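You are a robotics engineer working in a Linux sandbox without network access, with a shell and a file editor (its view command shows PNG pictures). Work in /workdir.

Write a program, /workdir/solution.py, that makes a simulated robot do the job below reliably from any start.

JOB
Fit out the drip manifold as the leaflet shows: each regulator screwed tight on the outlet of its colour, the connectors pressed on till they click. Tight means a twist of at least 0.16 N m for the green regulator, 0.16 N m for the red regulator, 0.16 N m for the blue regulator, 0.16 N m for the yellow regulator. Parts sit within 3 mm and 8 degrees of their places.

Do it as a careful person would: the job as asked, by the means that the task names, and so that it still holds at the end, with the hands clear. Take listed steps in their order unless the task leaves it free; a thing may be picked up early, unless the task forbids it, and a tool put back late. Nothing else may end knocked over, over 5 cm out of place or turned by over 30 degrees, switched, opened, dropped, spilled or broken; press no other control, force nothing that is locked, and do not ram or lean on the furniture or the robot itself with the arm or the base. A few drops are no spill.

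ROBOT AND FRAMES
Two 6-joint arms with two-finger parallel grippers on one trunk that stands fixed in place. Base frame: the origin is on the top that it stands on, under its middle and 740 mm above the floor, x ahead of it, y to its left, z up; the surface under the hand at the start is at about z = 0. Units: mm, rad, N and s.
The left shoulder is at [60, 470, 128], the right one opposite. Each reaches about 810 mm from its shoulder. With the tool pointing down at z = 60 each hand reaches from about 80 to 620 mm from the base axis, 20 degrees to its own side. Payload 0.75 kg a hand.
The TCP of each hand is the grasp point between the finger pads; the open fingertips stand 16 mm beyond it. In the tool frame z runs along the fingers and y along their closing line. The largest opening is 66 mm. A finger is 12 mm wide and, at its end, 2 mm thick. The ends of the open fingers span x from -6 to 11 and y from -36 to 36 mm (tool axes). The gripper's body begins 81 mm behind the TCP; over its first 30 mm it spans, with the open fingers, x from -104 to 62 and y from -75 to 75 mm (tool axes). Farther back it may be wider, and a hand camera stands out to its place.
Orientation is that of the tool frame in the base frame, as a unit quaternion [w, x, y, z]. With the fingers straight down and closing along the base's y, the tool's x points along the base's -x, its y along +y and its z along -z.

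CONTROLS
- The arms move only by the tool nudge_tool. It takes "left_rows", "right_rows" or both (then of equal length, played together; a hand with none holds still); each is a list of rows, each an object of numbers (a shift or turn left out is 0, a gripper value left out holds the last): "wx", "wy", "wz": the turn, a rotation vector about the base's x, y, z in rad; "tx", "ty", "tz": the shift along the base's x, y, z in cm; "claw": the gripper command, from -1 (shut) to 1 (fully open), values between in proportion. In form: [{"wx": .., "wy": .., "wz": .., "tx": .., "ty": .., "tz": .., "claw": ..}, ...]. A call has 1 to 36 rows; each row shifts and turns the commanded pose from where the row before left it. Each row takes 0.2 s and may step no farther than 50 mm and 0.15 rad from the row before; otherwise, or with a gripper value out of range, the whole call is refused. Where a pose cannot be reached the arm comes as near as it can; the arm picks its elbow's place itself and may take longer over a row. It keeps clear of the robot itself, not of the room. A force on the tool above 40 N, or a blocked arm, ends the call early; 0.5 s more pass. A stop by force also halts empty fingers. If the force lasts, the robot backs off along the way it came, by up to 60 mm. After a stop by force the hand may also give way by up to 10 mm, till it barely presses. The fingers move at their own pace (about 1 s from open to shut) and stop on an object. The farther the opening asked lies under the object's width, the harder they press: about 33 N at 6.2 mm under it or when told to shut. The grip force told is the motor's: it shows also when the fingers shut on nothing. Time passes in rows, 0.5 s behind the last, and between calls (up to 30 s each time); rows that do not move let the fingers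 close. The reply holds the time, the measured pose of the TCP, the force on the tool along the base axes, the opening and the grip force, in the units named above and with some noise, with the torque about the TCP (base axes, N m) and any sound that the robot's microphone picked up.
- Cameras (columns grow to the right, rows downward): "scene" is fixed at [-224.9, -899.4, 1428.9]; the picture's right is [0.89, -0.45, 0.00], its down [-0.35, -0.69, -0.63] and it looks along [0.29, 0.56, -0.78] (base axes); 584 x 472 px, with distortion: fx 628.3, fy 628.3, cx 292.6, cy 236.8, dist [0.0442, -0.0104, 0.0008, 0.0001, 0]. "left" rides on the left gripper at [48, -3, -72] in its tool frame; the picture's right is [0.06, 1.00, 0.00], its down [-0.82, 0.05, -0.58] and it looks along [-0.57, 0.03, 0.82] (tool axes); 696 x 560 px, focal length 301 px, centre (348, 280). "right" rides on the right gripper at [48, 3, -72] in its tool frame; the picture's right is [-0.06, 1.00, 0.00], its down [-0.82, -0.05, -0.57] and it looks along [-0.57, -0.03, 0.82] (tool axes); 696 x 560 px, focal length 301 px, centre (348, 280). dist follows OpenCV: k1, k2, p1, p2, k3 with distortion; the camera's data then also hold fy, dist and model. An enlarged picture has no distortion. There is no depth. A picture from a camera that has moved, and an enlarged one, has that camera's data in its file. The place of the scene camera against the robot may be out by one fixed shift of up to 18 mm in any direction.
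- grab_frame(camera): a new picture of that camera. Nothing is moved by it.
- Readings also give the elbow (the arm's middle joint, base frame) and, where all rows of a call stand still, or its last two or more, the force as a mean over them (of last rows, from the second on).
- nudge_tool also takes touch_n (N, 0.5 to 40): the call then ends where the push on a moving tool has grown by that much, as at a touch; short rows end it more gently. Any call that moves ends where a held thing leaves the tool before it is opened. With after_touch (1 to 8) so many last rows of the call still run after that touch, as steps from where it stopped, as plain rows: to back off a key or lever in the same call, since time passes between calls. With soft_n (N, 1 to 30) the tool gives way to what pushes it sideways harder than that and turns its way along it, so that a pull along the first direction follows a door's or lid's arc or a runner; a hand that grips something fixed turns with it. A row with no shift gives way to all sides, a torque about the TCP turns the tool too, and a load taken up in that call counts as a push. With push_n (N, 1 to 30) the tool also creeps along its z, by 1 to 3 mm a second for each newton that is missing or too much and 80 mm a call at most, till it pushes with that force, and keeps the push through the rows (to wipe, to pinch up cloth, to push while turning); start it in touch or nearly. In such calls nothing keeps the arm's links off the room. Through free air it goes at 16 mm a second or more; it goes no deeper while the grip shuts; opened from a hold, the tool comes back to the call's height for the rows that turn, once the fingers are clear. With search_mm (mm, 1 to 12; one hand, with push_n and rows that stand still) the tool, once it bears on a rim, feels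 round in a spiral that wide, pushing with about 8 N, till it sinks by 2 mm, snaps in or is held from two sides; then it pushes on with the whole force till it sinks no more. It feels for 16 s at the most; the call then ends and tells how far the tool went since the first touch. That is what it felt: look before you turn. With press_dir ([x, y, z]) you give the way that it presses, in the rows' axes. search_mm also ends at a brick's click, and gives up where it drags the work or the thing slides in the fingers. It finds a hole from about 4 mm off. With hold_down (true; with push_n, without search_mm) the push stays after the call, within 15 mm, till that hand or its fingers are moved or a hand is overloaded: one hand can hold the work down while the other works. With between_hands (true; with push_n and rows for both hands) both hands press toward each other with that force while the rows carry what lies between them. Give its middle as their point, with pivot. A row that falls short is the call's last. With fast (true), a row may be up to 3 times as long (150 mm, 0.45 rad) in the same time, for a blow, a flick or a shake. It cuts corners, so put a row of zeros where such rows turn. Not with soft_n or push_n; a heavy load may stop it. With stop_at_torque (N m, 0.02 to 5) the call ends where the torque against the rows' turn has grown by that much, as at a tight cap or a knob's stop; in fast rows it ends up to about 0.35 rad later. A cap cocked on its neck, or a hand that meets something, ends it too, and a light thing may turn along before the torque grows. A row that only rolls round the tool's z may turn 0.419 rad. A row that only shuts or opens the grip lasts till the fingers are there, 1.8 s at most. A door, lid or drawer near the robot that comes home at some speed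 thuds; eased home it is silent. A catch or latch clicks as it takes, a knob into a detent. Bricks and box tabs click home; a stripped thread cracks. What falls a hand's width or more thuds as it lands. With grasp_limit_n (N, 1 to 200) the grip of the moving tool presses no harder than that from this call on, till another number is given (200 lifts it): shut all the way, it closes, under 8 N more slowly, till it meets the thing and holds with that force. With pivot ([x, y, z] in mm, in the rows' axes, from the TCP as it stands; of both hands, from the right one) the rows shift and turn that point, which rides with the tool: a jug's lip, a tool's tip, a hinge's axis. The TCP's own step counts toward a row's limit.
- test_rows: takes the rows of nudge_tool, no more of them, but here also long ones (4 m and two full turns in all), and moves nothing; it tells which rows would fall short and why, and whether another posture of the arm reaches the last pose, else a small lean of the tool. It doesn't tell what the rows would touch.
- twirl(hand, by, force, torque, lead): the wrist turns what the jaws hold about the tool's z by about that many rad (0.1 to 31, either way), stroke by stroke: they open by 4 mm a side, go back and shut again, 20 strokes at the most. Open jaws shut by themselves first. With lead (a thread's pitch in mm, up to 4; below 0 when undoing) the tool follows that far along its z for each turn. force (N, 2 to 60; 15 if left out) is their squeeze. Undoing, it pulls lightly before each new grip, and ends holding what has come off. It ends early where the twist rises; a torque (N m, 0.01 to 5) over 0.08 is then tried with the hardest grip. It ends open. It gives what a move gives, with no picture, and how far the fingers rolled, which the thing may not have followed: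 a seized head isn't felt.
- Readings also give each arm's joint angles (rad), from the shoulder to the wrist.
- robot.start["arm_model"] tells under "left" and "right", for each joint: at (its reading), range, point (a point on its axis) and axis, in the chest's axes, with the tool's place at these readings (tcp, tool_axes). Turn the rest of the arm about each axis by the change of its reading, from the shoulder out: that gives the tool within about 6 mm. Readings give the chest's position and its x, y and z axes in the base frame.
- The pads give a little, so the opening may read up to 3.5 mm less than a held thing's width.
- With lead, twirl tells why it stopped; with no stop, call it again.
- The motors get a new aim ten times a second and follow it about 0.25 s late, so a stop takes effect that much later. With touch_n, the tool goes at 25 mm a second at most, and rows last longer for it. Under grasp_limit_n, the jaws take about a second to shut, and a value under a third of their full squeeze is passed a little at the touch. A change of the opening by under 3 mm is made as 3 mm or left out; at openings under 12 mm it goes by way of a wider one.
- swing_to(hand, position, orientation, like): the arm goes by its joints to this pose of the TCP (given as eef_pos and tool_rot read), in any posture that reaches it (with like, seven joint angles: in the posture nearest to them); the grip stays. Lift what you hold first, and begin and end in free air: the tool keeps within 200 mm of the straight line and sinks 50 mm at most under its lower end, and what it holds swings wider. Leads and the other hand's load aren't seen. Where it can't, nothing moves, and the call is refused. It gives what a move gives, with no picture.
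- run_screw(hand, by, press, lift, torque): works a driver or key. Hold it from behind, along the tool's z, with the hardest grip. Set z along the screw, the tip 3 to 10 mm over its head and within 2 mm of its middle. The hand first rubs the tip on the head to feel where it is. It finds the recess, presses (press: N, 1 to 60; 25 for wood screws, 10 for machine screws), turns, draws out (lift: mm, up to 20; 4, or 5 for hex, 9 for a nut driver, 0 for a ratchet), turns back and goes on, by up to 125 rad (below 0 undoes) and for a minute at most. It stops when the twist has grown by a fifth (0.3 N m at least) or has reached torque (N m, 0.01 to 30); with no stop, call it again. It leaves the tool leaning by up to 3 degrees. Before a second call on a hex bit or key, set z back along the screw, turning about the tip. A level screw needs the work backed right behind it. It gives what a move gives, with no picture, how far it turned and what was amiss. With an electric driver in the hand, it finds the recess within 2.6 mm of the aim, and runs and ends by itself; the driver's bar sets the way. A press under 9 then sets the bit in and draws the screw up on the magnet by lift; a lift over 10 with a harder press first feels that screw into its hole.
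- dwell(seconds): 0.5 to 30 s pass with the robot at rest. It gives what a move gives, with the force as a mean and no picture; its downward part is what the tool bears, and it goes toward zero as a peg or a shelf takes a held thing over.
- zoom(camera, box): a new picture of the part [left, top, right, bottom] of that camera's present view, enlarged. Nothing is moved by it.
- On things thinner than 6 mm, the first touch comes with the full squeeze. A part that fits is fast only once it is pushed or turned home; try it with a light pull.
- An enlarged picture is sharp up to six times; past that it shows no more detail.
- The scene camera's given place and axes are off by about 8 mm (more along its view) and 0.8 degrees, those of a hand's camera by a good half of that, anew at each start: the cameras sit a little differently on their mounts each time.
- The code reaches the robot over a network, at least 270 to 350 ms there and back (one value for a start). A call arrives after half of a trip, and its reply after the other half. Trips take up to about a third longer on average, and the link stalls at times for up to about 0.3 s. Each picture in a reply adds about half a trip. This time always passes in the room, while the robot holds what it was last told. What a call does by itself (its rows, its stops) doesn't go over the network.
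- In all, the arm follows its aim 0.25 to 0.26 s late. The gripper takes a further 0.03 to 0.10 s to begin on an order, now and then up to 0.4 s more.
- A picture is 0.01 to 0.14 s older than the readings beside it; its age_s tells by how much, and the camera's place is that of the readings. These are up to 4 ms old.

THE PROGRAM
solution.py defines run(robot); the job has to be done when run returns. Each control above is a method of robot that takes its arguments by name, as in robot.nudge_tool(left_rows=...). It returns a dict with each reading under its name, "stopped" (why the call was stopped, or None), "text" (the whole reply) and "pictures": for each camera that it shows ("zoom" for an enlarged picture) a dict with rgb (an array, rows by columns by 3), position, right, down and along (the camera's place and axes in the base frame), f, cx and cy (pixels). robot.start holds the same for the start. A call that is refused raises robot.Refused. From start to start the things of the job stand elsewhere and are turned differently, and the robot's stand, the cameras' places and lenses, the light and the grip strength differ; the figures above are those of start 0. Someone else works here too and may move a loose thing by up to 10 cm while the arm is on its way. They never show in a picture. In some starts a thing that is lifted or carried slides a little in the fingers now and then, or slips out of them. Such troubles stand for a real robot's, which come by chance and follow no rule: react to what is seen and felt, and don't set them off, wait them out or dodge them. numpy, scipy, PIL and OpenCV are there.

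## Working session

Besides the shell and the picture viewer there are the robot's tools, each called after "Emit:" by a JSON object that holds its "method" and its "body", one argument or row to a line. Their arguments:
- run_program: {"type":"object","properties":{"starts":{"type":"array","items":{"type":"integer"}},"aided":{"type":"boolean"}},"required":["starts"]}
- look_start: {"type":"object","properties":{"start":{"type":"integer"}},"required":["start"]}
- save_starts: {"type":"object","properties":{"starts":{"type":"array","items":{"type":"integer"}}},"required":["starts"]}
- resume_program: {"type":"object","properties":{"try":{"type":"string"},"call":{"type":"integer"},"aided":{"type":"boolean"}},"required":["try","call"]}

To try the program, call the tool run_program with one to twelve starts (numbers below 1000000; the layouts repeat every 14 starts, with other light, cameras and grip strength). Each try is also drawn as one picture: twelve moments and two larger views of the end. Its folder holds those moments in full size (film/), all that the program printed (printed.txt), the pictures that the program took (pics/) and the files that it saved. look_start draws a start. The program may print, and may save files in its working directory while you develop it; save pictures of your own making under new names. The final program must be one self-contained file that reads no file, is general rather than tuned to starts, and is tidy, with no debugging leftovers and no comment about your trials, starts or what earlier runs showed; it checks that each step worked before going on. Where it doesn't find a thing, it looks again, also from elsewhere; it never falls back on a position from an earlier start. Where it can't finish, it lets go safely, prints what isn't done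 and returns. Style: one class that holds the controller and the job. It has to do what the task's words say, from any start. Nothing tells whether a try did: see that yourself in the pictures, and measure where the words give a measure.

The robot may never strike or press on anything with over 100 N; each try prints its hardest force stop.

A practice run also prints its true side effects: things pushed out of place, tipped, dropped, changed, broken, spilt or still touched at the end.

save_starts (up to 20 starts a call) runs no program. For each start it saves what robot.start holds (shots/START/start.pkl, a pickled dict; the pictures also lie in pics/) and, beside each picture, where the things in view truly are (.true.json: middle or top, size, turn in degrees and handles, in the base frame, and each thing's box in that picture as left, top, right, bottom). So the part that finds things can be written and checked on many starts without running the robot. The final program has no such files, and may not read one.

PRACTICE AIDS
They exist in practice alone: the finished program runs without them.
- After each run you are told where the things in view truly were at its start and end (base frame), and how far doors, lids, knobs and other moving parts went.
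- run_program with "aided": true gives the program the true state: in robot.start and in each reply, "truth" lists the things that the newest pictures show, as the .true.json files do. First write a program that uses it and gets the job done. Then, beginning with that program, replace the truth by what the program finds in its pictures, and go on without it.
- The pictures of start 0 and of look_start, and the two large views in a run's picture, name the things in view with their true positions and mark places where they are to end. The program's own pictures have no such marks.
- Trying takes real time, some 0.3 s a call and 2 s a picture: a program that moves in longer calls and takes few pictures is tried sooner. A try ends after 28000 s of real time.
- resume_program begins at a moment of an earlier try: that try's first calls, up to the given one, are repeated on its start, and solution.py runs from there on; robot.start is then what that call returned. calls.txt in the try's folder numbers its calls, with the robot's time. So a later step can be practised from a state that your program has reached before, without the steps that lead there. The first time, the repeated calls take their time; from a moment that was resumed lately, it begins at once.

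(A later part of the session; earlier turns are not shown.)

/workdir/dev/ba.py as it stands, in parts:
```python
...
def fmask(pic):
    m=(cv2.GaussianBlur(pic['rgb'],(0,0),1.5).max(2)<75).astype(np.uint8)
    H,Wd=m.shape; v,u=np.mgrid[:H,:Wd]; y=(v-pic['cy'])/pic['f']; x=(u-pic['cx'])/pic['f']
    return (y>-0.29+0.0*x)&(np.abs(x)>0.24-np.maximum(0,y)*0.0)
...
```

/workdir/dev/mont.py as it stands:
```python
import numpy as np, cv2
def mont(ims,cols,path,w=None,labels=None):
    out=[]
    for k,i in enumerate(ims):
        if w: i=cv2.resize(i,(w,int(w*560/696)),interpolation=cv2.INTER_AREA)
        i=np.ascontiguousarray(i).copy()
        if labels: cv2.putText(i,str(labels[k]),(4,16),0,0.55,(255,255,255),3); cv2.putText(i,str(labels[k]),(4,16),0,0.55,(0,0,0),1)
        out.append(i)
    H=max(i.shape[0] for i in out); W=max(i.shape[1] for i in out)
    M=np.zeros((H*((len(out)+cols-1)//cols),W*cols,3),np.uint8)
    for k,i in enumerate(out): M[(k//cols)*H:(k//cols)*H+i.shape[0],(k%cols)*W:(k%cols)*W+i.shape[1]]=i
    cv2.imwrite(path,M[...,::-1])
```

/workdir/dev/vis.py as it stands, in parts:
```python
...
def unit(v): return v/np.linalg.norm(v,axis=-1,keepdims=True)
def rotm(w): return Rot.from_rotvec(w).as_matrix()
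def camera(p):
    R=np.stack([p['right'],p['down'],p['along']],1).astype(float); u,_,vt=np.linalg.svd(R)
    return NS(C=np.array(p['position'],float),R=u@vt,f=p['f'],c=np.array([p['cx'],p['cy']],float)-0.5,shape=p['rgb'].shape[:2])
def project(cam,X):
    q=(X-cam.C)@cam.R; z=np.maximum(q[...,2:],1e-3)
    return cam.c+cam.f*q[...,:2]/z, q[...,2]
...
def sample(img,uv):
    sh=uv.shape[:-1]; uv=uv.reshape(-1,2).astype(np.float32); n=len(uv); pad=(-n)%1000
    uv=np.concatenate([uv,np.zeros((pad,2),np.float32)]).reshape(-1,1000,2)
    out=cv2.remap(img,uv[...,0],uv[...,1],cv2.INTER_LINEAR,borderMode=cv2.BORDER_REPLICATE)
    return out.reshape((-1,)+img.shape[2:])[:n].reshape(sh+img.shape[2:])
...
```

View /workdir/start0/pics/000_scene.png

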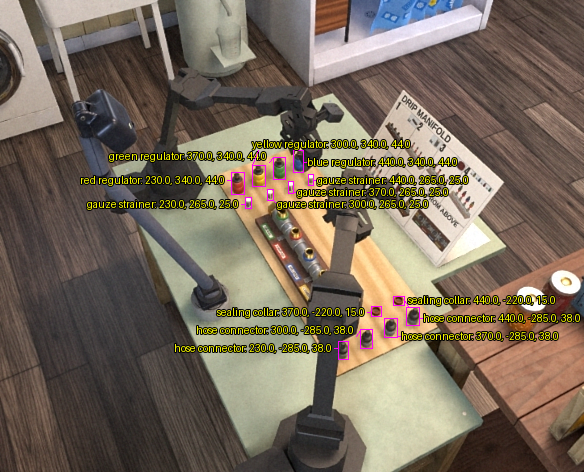

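View /workdir/start0/pics/000_left.png

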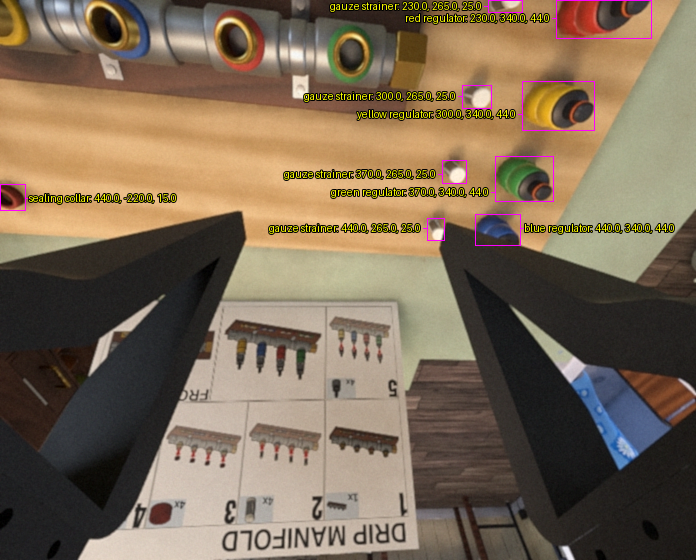

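View /workdir/runs/006_start8/pics/108_zoom.png

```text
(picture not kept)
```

```bash
cd /workdir/dev; cat > t4.py <<'EOF'
import pickle, numpy as np
from vis import *; from util import q2R
from mont import mont
np.set_printoptions(precision=3,suppress=True,linewidth=160)
def axes(model,q):
    R=np.eye(3); t=np.zeros(3); P=[];A=[]
    for j in (0,1,3,4,5,6):
        a=R@unit(np.array(model['axis'][j])); p=R@np.array(model['point'][j])+t; P.append(p); A.append(a)
        Q=rotm(a*(q[j]-model['at'][j])); R=Q@R; t=Q@(t-p)+p
    return np.array(P)+[0,0,128],np.array(A),R@np.array(model['tcp'])+t+[0,0,128],R
for run in ('004_start0','004_start7','005_start5'):
    L=pickle.load(open(f'../runs/{run}/log.pkl','rb')); st=pickle.load(open(f"../shots/{run.split('start')[1]}/start.pkl",'rb'))
    for h in('left','right'):
        V=[l for l in L if l['cam']==h]
        if not V: continue
        A=[];b=[];Ms=[];fk=[]
        for l in V:
            c=camera(l['pic']); R=q2R(l['read'][h+'_tool_rot']); p=np.array(l['read'][h+'_eef_pos'])
            A.append(np.c_[R,np.eye(3)]); b.append(c.C-p); Ms.append(R.T@c.R); fk.append(axes(st['arm_model'][h],l['read'][h+'_joint angles'])[2]-p)
        A=np.concatenate(A); b=np.concatenate(b); s=np.linalg.lstsq(A,b,rcond=None)[0]; r=(b-A@s).reshape(-1,3)
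        print(run,h,s,'res',r.std(0),np.abs(r).max(0),'rot',np.std([Rot.from_matrix(M@Ms[0].T).as_rotvec() for M in Ms],0)*57.3,'fk',np.mean(fk,0),np.std(fk,0))
print(st['arm_model']['left']); print(st.keys()); print(L[0]['pic'].keys()); print(L[0]['read'])
ims=[]
for k in range(14):
    st=pickle.load(open(f"../shots/{k}/start.pkl",'rb')); ims+=[st['pictures'][h]['rgb'][:300] for h in('left','right')]
import cv2
ims=[cv2.resize(i,None,fx=.55,fy=.55,interpolation=cv2.INTER_AREA) for i in ims]
mont(ims,4,'../pics/a.png')
EOF
python3 t4.py
```

```text
004_start0 left [ 47.5    -2.868 -75.659  -0.659  -0.809  -3.282] res [0.194 0.208 0.246] [0.461 0.411 0.855] rot [0.066 0.057 0.043] fk [ 0.098 -0.007 -0.07 ] [0.304 0.275 0.359]
004_start0 right [ 47.451   2.899 -68.299   0.554   0.453   2.952] res [0.29  0.194 0.894] [1.13  0.46  3.945] rot [0.15  0.135 0.054] fk [ 0.054 -0.016  0.012] [0.241 0.243 0.299]
004_start7 left [ 47.417  -2.949 -68.052  -1.333  -0.896   4.788] res [0.174 0.184 0.208] [0.505 0.529 0.557] rot [0.048 0.043 0.037] fk [ 0.16   0.132 -0.024] [0.237 0.239 0.305]
004_start7 right [ 47.396   2.858 -73.588   0.956   0.435  -2.856] res [0.148 0.15  0.128] [0.297 0.347 0.348] rot [0.059 0.035 0.042] fk [ 0.07  -0.02   0.034] [0.274 0.239 0.315]
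005_start5 left [ 47.552  -2.559 -71.223  -0.742   0.969   0.973] res [0.163 0.136 0.387] [0.383 0.271 0.992] rot [0.074 0.049 0.047] fk [-0.276 -0.016 -0.268] [0.251 0.154 0.25 ]
005_start5 right [ 47.428   3.045 -79.956   0.252  -0.902  -9.144] res [0.151 0.118 0.237] [0.256 0.278 0.44 ] rot [0.079 0.056 0.036] fk [-0.015  0.022  0.05 ] [0.247 0.345 0.272]
{'at': [0.87109, 0.07086, 0.0, 1.44478, 0.00227, 1.64183, 0.86673], 'range': [[-3.05433, 3.05433], [-1.81514, 1.22173], [0.0, 0.0], [0.03491, 3.10669], [-3.05433, 3.05433], [-1.8326, 2.19911], [-3.05433, 3.05433]], 'point': [[60.0, 470.0, -48.0], [60.0, 470.0, 0.0], [60.0, 470.0, 0.0], [111.9, 408.3, 295.1], [240.6, 255.5, 306.1], [304.9, 179.1, 311.6], [303.6, 180.3, 206.8]], 'axis': [[0.0, 0.0, -1.0], [0.765, 0.644, 0.0], [0.0, 0.0, 0.0], [0.765, 0.644, 0.0], [-0.643, 0.7639, -0.055], [0.7651, 0.6439, -0.0023], [0.0121, -0.0107, 0.9999]], 'slides': [False, False, False, False, False, False, False], 'tcp': [302.5, 181.3, 111.8], 'tool_axes': [[-0.9999, 0.0037, 0.0113], [0.0038, 0.9999, 0.0107], [-0.0113, 0.0107, -0.9999]]}
dict_keys(['stopped', 'text', 't', 'left_eef_pos', 'left_tool_rot', 'left_contact_force', 'left_ft_torque', 'left_finger_gap', 'left_finger_force', 'left_joint angles', 'left_elbow', 'right_eef_pos', 'right_tool_rot', 'right_contact_force', 'right_ft_torque', 'right_finger_gap', 'right_finger_force', 'right_joint angles', 'right_elbow', 'chest position', 'chest axes', 'pictures', 'arm_model'])
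dict_keys(['position', 'right', 'down', 'along', 'f', 'cx', 'cy', 'fy', 'dist', 'model', 'age_s', 'rgb'])
{'stopped': None, 't': 5.3, 'left_eef_pos': [330.9, 419.8, 328.1], 'left_tool_rot': [-0.007, 0.0, 1.0, -0.003], 'left_contact_force': [0.5, -0.7, -2.2], 'left_ft_torque': [0.03, -0.09, 0.03], 'left_finger_gap': 66.0, 'left_finger_force': 0.1, 'left_joint angles': [0.176, -0.218, 0.0, 1.471, 0.009, 1.904, 0.178], 'left_elbow': [53.0, 471.1, 434.1], 'right_eef_pos': [479.1, -442.5, 332.7], 'right_tool_rot': [-0.004, 0.004, 1.0, 0.006], 'right_contact_force': [-5.4, -1.1, -5.2], 'right_ft_torque': [-0.05, -0.11, -0.02], 'right_finger_gap': 66.0, 'right_finger_force': 0.2, 'right_joint angles': [0.059, 0.346, 0.0, 0.731, 0.016, 2.073, 0.072], 'right_elbow': [216.9, -461.0, 389.9], "right joints allow a turn about the tool's z of": [2.967, -2.967], 'chest position': [0.1, -0.0, 127.9], 'chest axes': [[1.0, 0.0, 0.0], [0.0, 1.0, 0.0], [0.0, 0.0, 1.0]]}
```

View /workdir/pics/a.png

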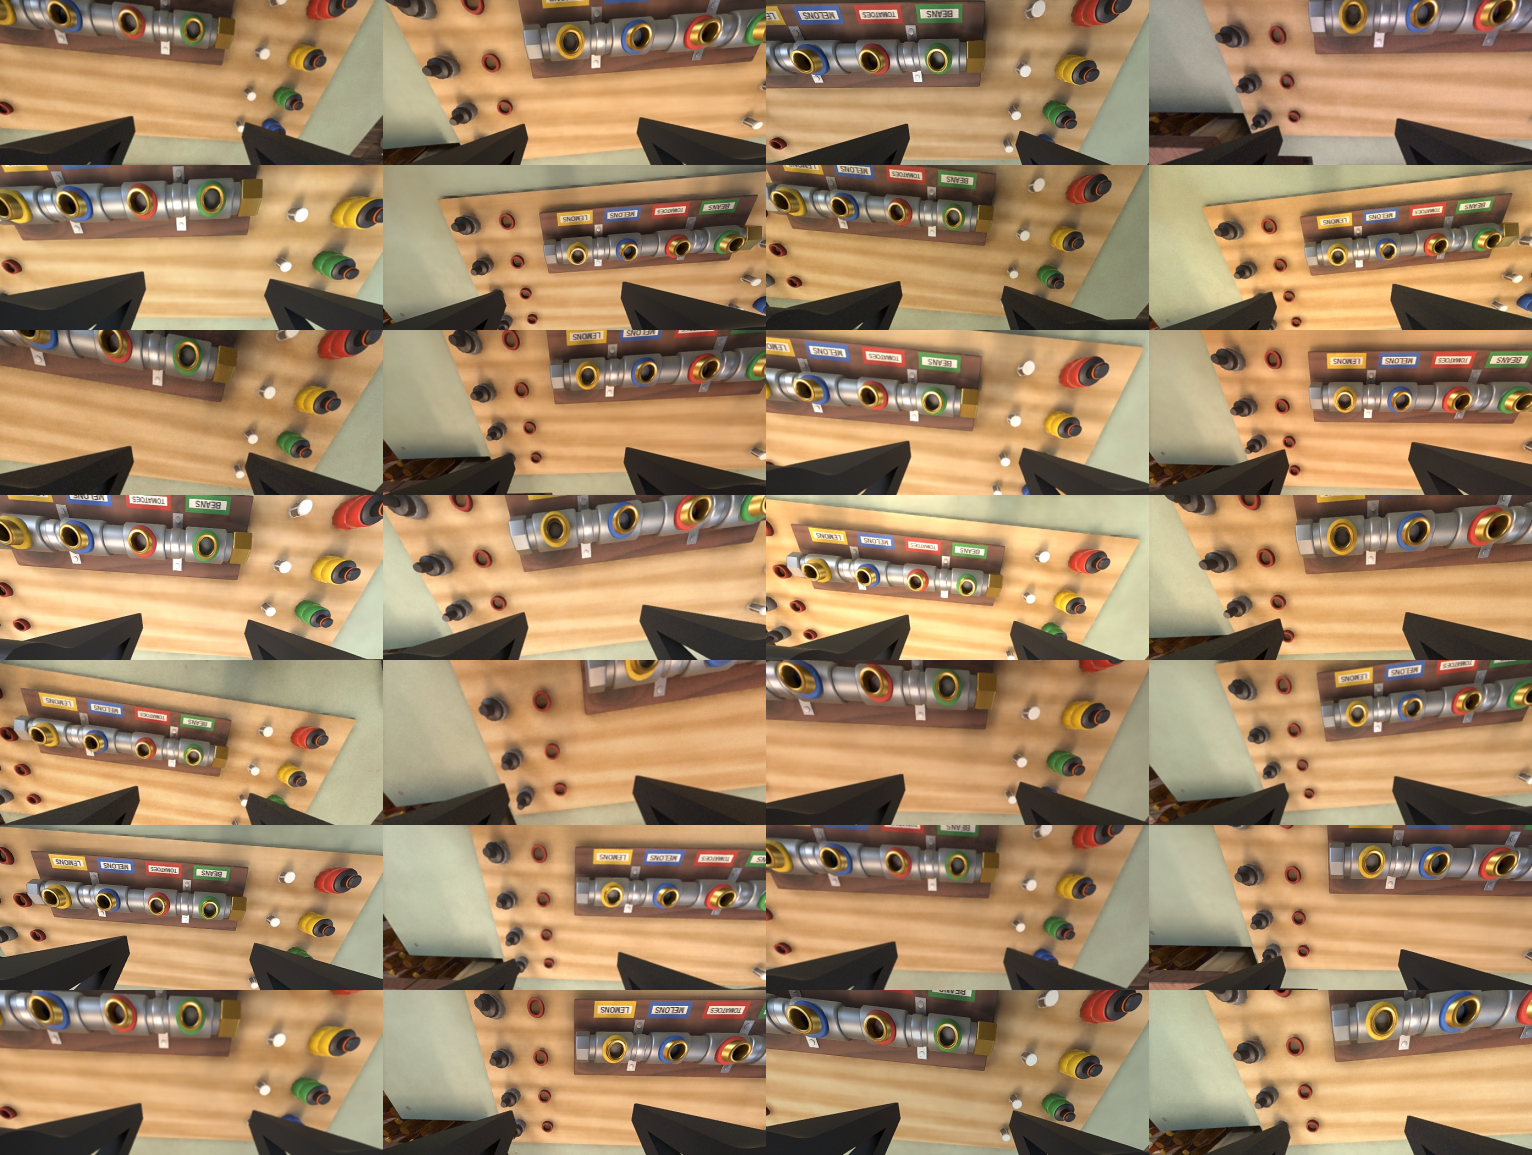

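```bash
cd /workdir/dev; cat > t5.py <<'EOF'
import pickle, numpy as np
from ba import *
np.set_printoptions(precision=2,suppress=True,linewidth=160)
data=[d for d in pickle.load(open('data2.pkl','rb')) if d.sc>0.65 and d.l['tag']!='nearz']
def ring(o,r,z,n=24): t=np.linspace(0,2*np.pi,n,endpoint=False); return np.array(o)+np.c_[r*np.cos(t),r*np.sin(t),0*t+z]
def wood(rgb):
    x=rgb[::4,::4].reshape(-1,3).astype(float)+1; a=np.log(x[:,0]/x[:,1]); b=np.log(x[:,1]/x[:,2])
    m=(a>0.08)&(a<0.5)&(b>0.1)&(b<0.7)&(x[:,0]>120)
    return np.median(x[m],0),m.mean()
S={}
for d in data:
    rgb=d.l['pic']['rgb']; w,fr=wood(rgb); mask=fmask(d.l['pic']).astype(np.float32); cam=d.cam
    def add(name,P,o=None):
        uv,z=project(cam,P); ok=(z>0)&(uv>3).all(1)&(uv<[690,555]).all(1)&(sample(mask,uv)<.5)
        if o is not None: ok&=(unit((P-o)[:,:2])@unit((cam.C-o)[:2]))*np.linalg.norm((cam.C-o)[:2])>0.35*(cam.C[2]-P[0,2])
        if ok.any(): S.setdefault(name,[]).append(np.log((sample(rgb.astype(np.float32),uv[ok])+8)/(w+8)))
    S.setdefault('W',[]).append(np.r_[w,fr][None])
    for x,c in zip((230,300,370,440),('red','yellow','green','blue')):
        o=np.array([x,245+d.y0,9.]); add('cap',ring(o,3,32)); add('gauze',ring(o,7.3,15),o); add('foot',ring(o,8,1.5),o); add('capside',ring(o,8,28.5),o); add('wood_near',ring(o,12,0))
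        o=np.array([x,320+d.y0,9.]); add(c,np.r_[ring(o,18,12),ring(o,17,35)],o); add('plate',ring(o,12,49.5),o)
        if d.run=='005_start5' and d.h=='right': continue
        o=np.array([x,-240+d.y0,9.]); add('collartop',ring(o,10.5,12)); add('collarside',ring(o,12.4,6),o)
        o=np.array([x,-305+d.y0,9.]); add('sleeve',ring(o,14.5,9),o); add('conn',np.r_[ring(o,13,27),ring(o,6.5,45)],o); add('conntop',ring(o,10,34),o)
    for k,c in zip((1.5,.5,-.5,-1.5),('green','red','blue','yellow')):
        o=np.array([280,d.y0+80*k,69.]); add('ring'+c,ring(o,15,7.3),o); add('brass',ring(o,11,22.5)); add('brassside',ring(o,12.8,15),o)
        add('label'+c,np.array([[280-40.5,o[1]+y,27.3] for y in range(-25,25,5)]+[[280-54.5,o[1]+y,27.3] for y in range(-25,25,5)]))
        add('mplate',np.array([[280+36,o[1]+y,24.3] for y in range(-10,10,4)])); add('wood',np.array([[x,o[1],9] for x in range(350,470,10)]))
        add('table',np.array([[x,o[1],0] for x in range(100,170,10)]))
W=np.concatenate(S.pop('W')); print(np.percentile(W,[0,5,50,95,100],axis=0))
import matplotlib; matplotlib.use('Agg'); import matplotlib.pyplot as plt
for k,v in S.items():
    v=np.concatenate(v); f=np.c_[v.mean(1),v[:,0]-v[:,1],v[:,1]-v[:,2]]
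    q=np.percentile(f,[5,50,95],axis=0); print('%-12s %5d L'%(k,len(v)),q[:,0],'a',q[:,1],'b',q[:,2])
EOF
python3 t5.py 2>&1 | tail -40
```

```text
[[175.   139.    90.     0.19]
 [187.   145.    97.     0.25]
 [217.   167.   111.5    0.31]
 [245.15 196.3  132.15   0.38]
 [255.   206.   137.     0.45]]
Traceback (most recent call last):
  File "/workdir/dev/t5.py", line 30, in <module>
    import matplotlib; matplotlib.use('Agg'); import matplotlib.pyplot as plt
    ^^^^^^^^^^^^^^^^^
ModuleNotFoundError: No module named 'matplotlib'
```

```bash
cd /workdir/dev; sed -i '/matplotlib/d' t5.py; python3 t5.py 2>&1 | tail -40
cat > t6.py <<'EOF'
import pickle
from mont import mont
L=pickle.load(open('../runs/005_start8/log.pkl','rb'))
print([(i,l['cam'],l['tag']) for i,l in enumerate(L)])
V=[l for l in L if l['tag']=='nearz']
mont([l['pic']['rgb'] for l in V[::max(1,len(V)//9)]][:9],3,'../pics/a.png',520)
EOF
python3 t6.py
```

```text
[[175.   139.    90.     0.19]
 [187.   145.    97.     0.25]
 [217.   167.   111.5    0.31]
 [245.15 196.3  132.15   0.38]
 [255.   206.   137.     0.45]]
cap           3322 L [0.29 0.39 0.5 ] a [-0.26 -0.21 -0.16] b [-0.39 -0.32 -0.27]
wood_near     3848 L [-0.6  -0.19  0.36] a [-0.2   0.    0.06] b [-0.29 -0.02  0.08]
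red            259 L [-1.01 -0.81 -0.48] a [0.32 0.75 0.92] b [-0.15 -0.02  0.07]
plate          900 L [-1.22 -0.78 -0.26] a [-0.25 -0.15 -0.08] b [-0.44 -0.33 -0.24]
yellow         441 L [-0.78 -0.5  -0.16] a [-0.04  0.04  0.1 ] b [0.14 0.87 1.17]
gauze          971 L [-0.72 -0.52  0.01] a [-0.14 -0.04  0.02] b [-0.25 -0.12  0.06]
foot          1031 L [-0.57 -0.26 -0.05] a [-0.13 -0.05  0.01] b [-0.22 -0.14  0.07]
capside        903 L [-0.15  0.06  0.22] a [-0.18 -0.13 -0.08] b [-0.31 -0.25 -0.17]
green          522 L [-1.02 -0.75 -0.39] a [-0.81 -0.6  -0.29] b [0.05 0.28 0.35]
brass         5409 L [-0.83 -0.19  0.31] a [-0.21 -0.01  0.09] b [-0.19  0.18  0.44]
labelgreen     987 L [-0.91 -0.57 -0.33] a [-0.8  -0.72 -0.57] b [0.1  0.18 0.24]
mplate        1536 L [-0.76 -0.51 -0.33] a [0.03 0.11 0.17] b [-0.18 -0.15  0.39]
wood          2361 L [-0.07  0.07  0.18] a [-0.1  -0.    0.04] b [-0.07 -0.01  0.06]
ringred        434 L [-0.88 -0.52 -0.28] a [0.26 0.63 0.72] b [-0.27 -0.17  0.1 ]
brassside     1490 L [-1.18 -0.53  0.2 ] a [-0.19  0.03  0.13] b [-0.06  0.34  0.54]
labelred      1245 L [-0.93 -0.59 -0.37] a [0.57 0.7  0.78] b [-0.25 -0.2  -0.16]
ringblue       425 L [-0.83 -0.44 -0.15] a [-0.57 -0.42 -0.11] b [-0.89 -0.74 -0.35]
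blue           545 L [-0.97 -0.7  -0.28] a [-0.58 -0.38 -0.14] b [-0.85 -0.75 -0.4 ]
ringgreen      374 L [-0.86 -0.49 -0.29] a [-0.78 -0.65 -0.32] b [0.06 0.21 0.31]
labelblue     1185 L [-0.73 -0.42 -0.21] a [-0.55 -0.47 -0.32] b [-0.86 -0.78 -0.66]
ringyellow     336 L [-0.69 -0.27  0.01] a [-0.09 -0.    0.05] b [0.11 0.58 0.78]
labelyellow    922 L [-0.5  -0.16  0.04] a [-0.1  -0.    0.03] b [0.25 0.64 0.74]
table          352 L [-0.43 -0.16  0.16] a [-0.3  -0.25 -0.21] b [-0.27 -0.22 -0.16]
collartop     3519 L [-0.76 -0.48 -0.17] a [0.07 0.49 0.59] b [-0.2  -0.13  0.02]
collarside     995 L [-1.46 -1.16 -0.29] a [-0.01  0.5   0.59] b [-0.24 -0.09  0.22]
sleeve         990 L [-1.04 -0.75 -0.25] a [-0.19 -0.09 -0.  ] b [-0.37 -0.24 -0.06]
conn          1807 L [-1.44 -1.22 -0.3 ] a [-0.22 -0.08  0.02] b [-0.32 -0.2  -0.  ]
conntop        928 L [-1.15 -0.74 -0.28] a [-0.19 -0.12 -0.06] b [-0.37 -0.28 -0.13]
[(0, 'scene', ''), (1, 'scene', 'z'), (2, 'scene', 'z'), (3, 'scene', 'z'), (4, 'scene', 'z'), (5, 'scene', 'z'), (6, 'scene', 'z'), (7, 'scene', 'z'), (8, 'scene', 'z'), (9, 'scene', 'z'), (10, 'left', 'near'), (11, 'left', 'nearz'), (12, 'left', 'near'), (13, 'left', 'nearz'), (14, 'left', 'near'), (15, 'left', 'nearz'), (16, 'left', 'near'), (17, 'left', 'nearz'), (18, 'left', 'near'), (19, 'left', 'nearz'), (20, 'left', 'near'), (21, 'left', 'nearz'), (22, 'left', 'near'), (23, 'left', 'nearz'), (24, 'left', 'near'), (25, 'left', 'nearz'), (26, 'right', 'near'), (27, 'right', 'nearz'), (28, 'right', 'near'), (29, 'right', 'nearz'), (30, 'right', 'near'), (31, 'right', 'nearz'), (32, 'right', 'near'), (33, 'right', 'nearz'), (34, 'right', 'near'), (35, 'right', 'nearz'), (36, 'right', 'near'), (37, 'right', 'nearz'), (38, 'right', 'leaf'), (39, 'right', 'leafz'),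 (40, 'right', 'leafz'), (41, 'right', 'leafz'), (42, 'right', 'leafz')]
```

View /workdir/pics/a.png

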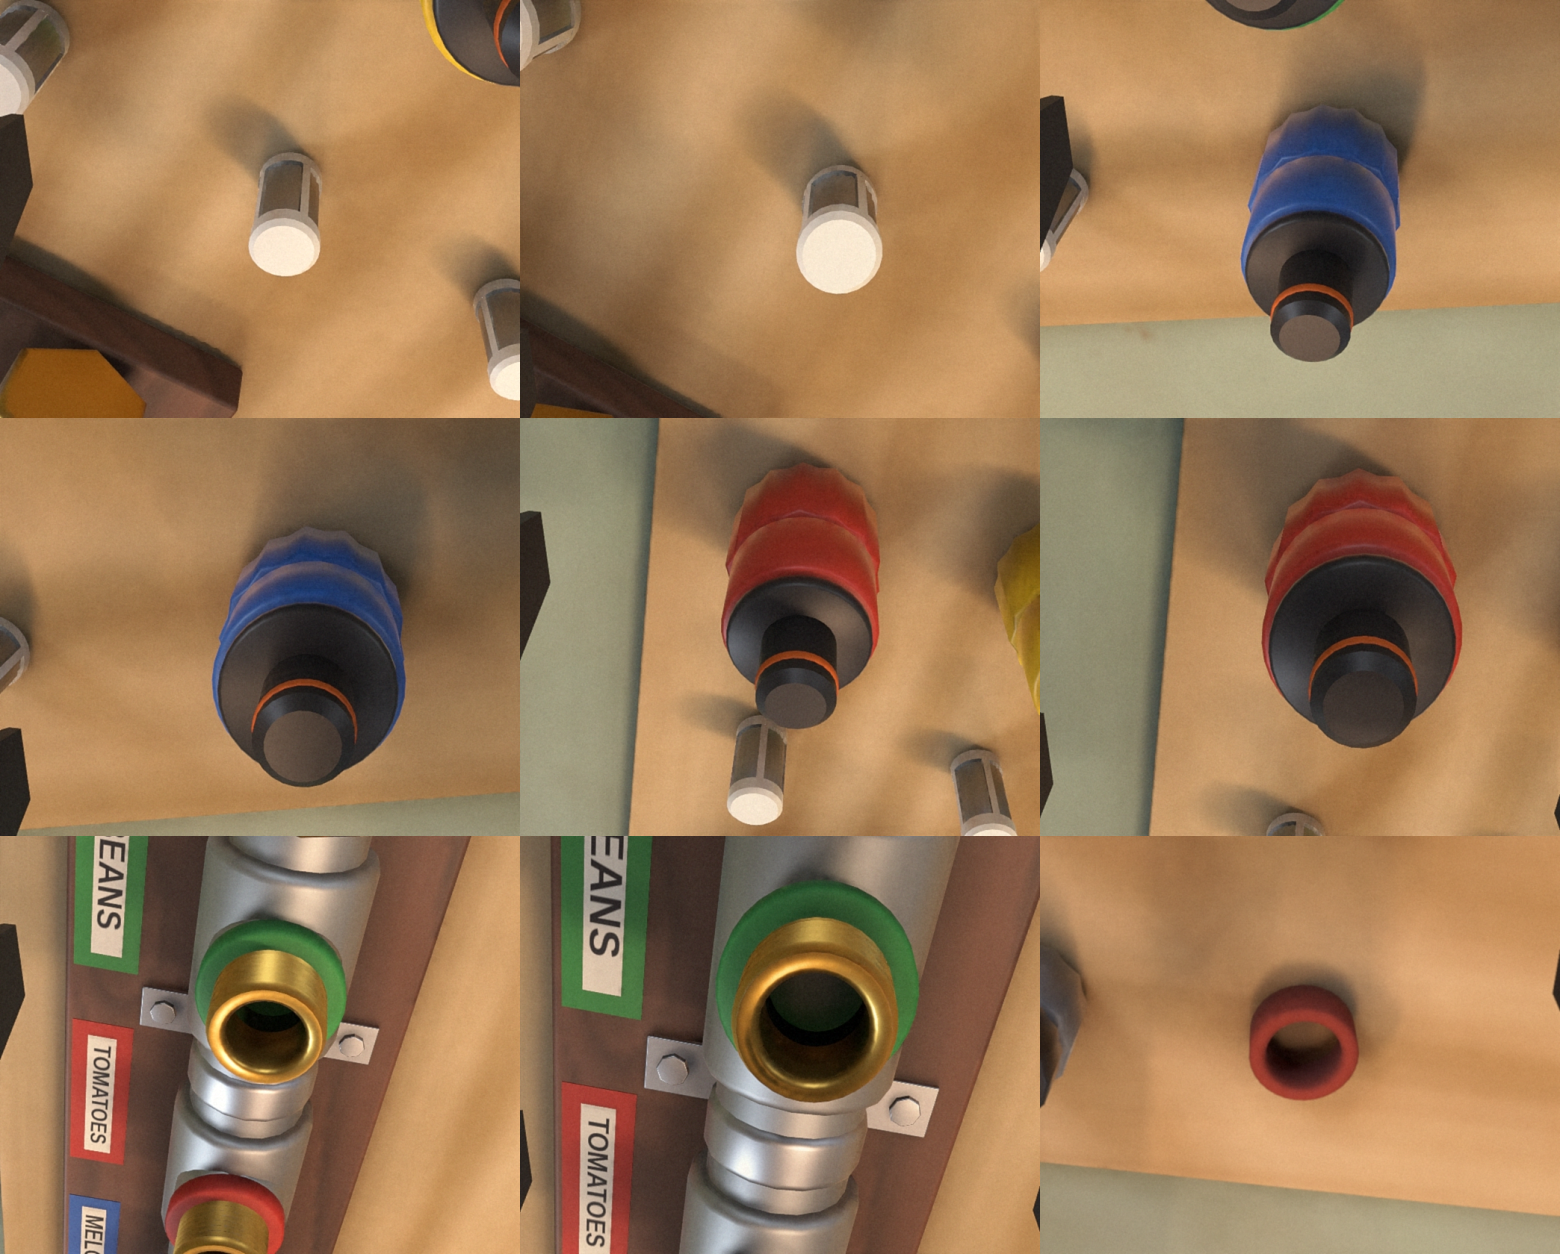

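```bash
cd /workdir; df -h . | tail -1; free -g | head -2; rm -f dev/data.pkl dev/data3.pkl; head -5 runs/006_start8/calls.txt; ls runs/006_start8/pics | head; env | grep -i -E 'omp|blas'; python3 - <<'EOF'
import pickle
L=pickle.load(open('/workdir/runs/004_start0/log.pkl','rb'))
for l in L:
    if l['box'] is not None: print(l['box'],{k:v for k,v in l['pic'].items() if k!='rgb'},l['pic']['rgb'].shape); break
print({k:v for k,v in L[0]['pic'].items() if k!='rgb'})
EOF
```

```text
/dev/vda        252G  2.6G   79G   4% /
               total        used        free      shared  buff/cache   available
Mem:               3           0           3           0           0           3
1 1.3 s nudge_tool
2 2.9 s nudge_tool
3 4.0 s swing_to
4 5.0 s nudge_tool
5 7.0 s nudge_tool
000_left.json
000_left.png
000_right.json
000_right.png
000_scene.json
000_scene.png
105_scene.json
105_scene.png
106_left.json
106_left.png
[200, 130, 500, 370] {'position': array([349.7, 117.7, 200.2]), 'right': array([-0.0503,  0.998 ,  0.0389]), 'down': array([0.8101, 0.018 , 0.5859]), 'along': array([ 0.584 ,  0.0611, -0.8095]), 'f': 698.0, 'cx': 343.4, 'cy': 349.6, 'age_s': 0.048} (560, 696, 3)
{'position': array([252.1, 167.2, 352. ]), 'right': array([-6.150e-02,  9.981e-01,  2.000e-04]), 'down': array([0.8159, 0.0502, 0.5761]), 'along': array([ 0.575 ,  0.0357, -0.8174]), 'f': 300.8, 'cx': 348.0, 'cy': 280.0, 'age_s': 0.042}
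```

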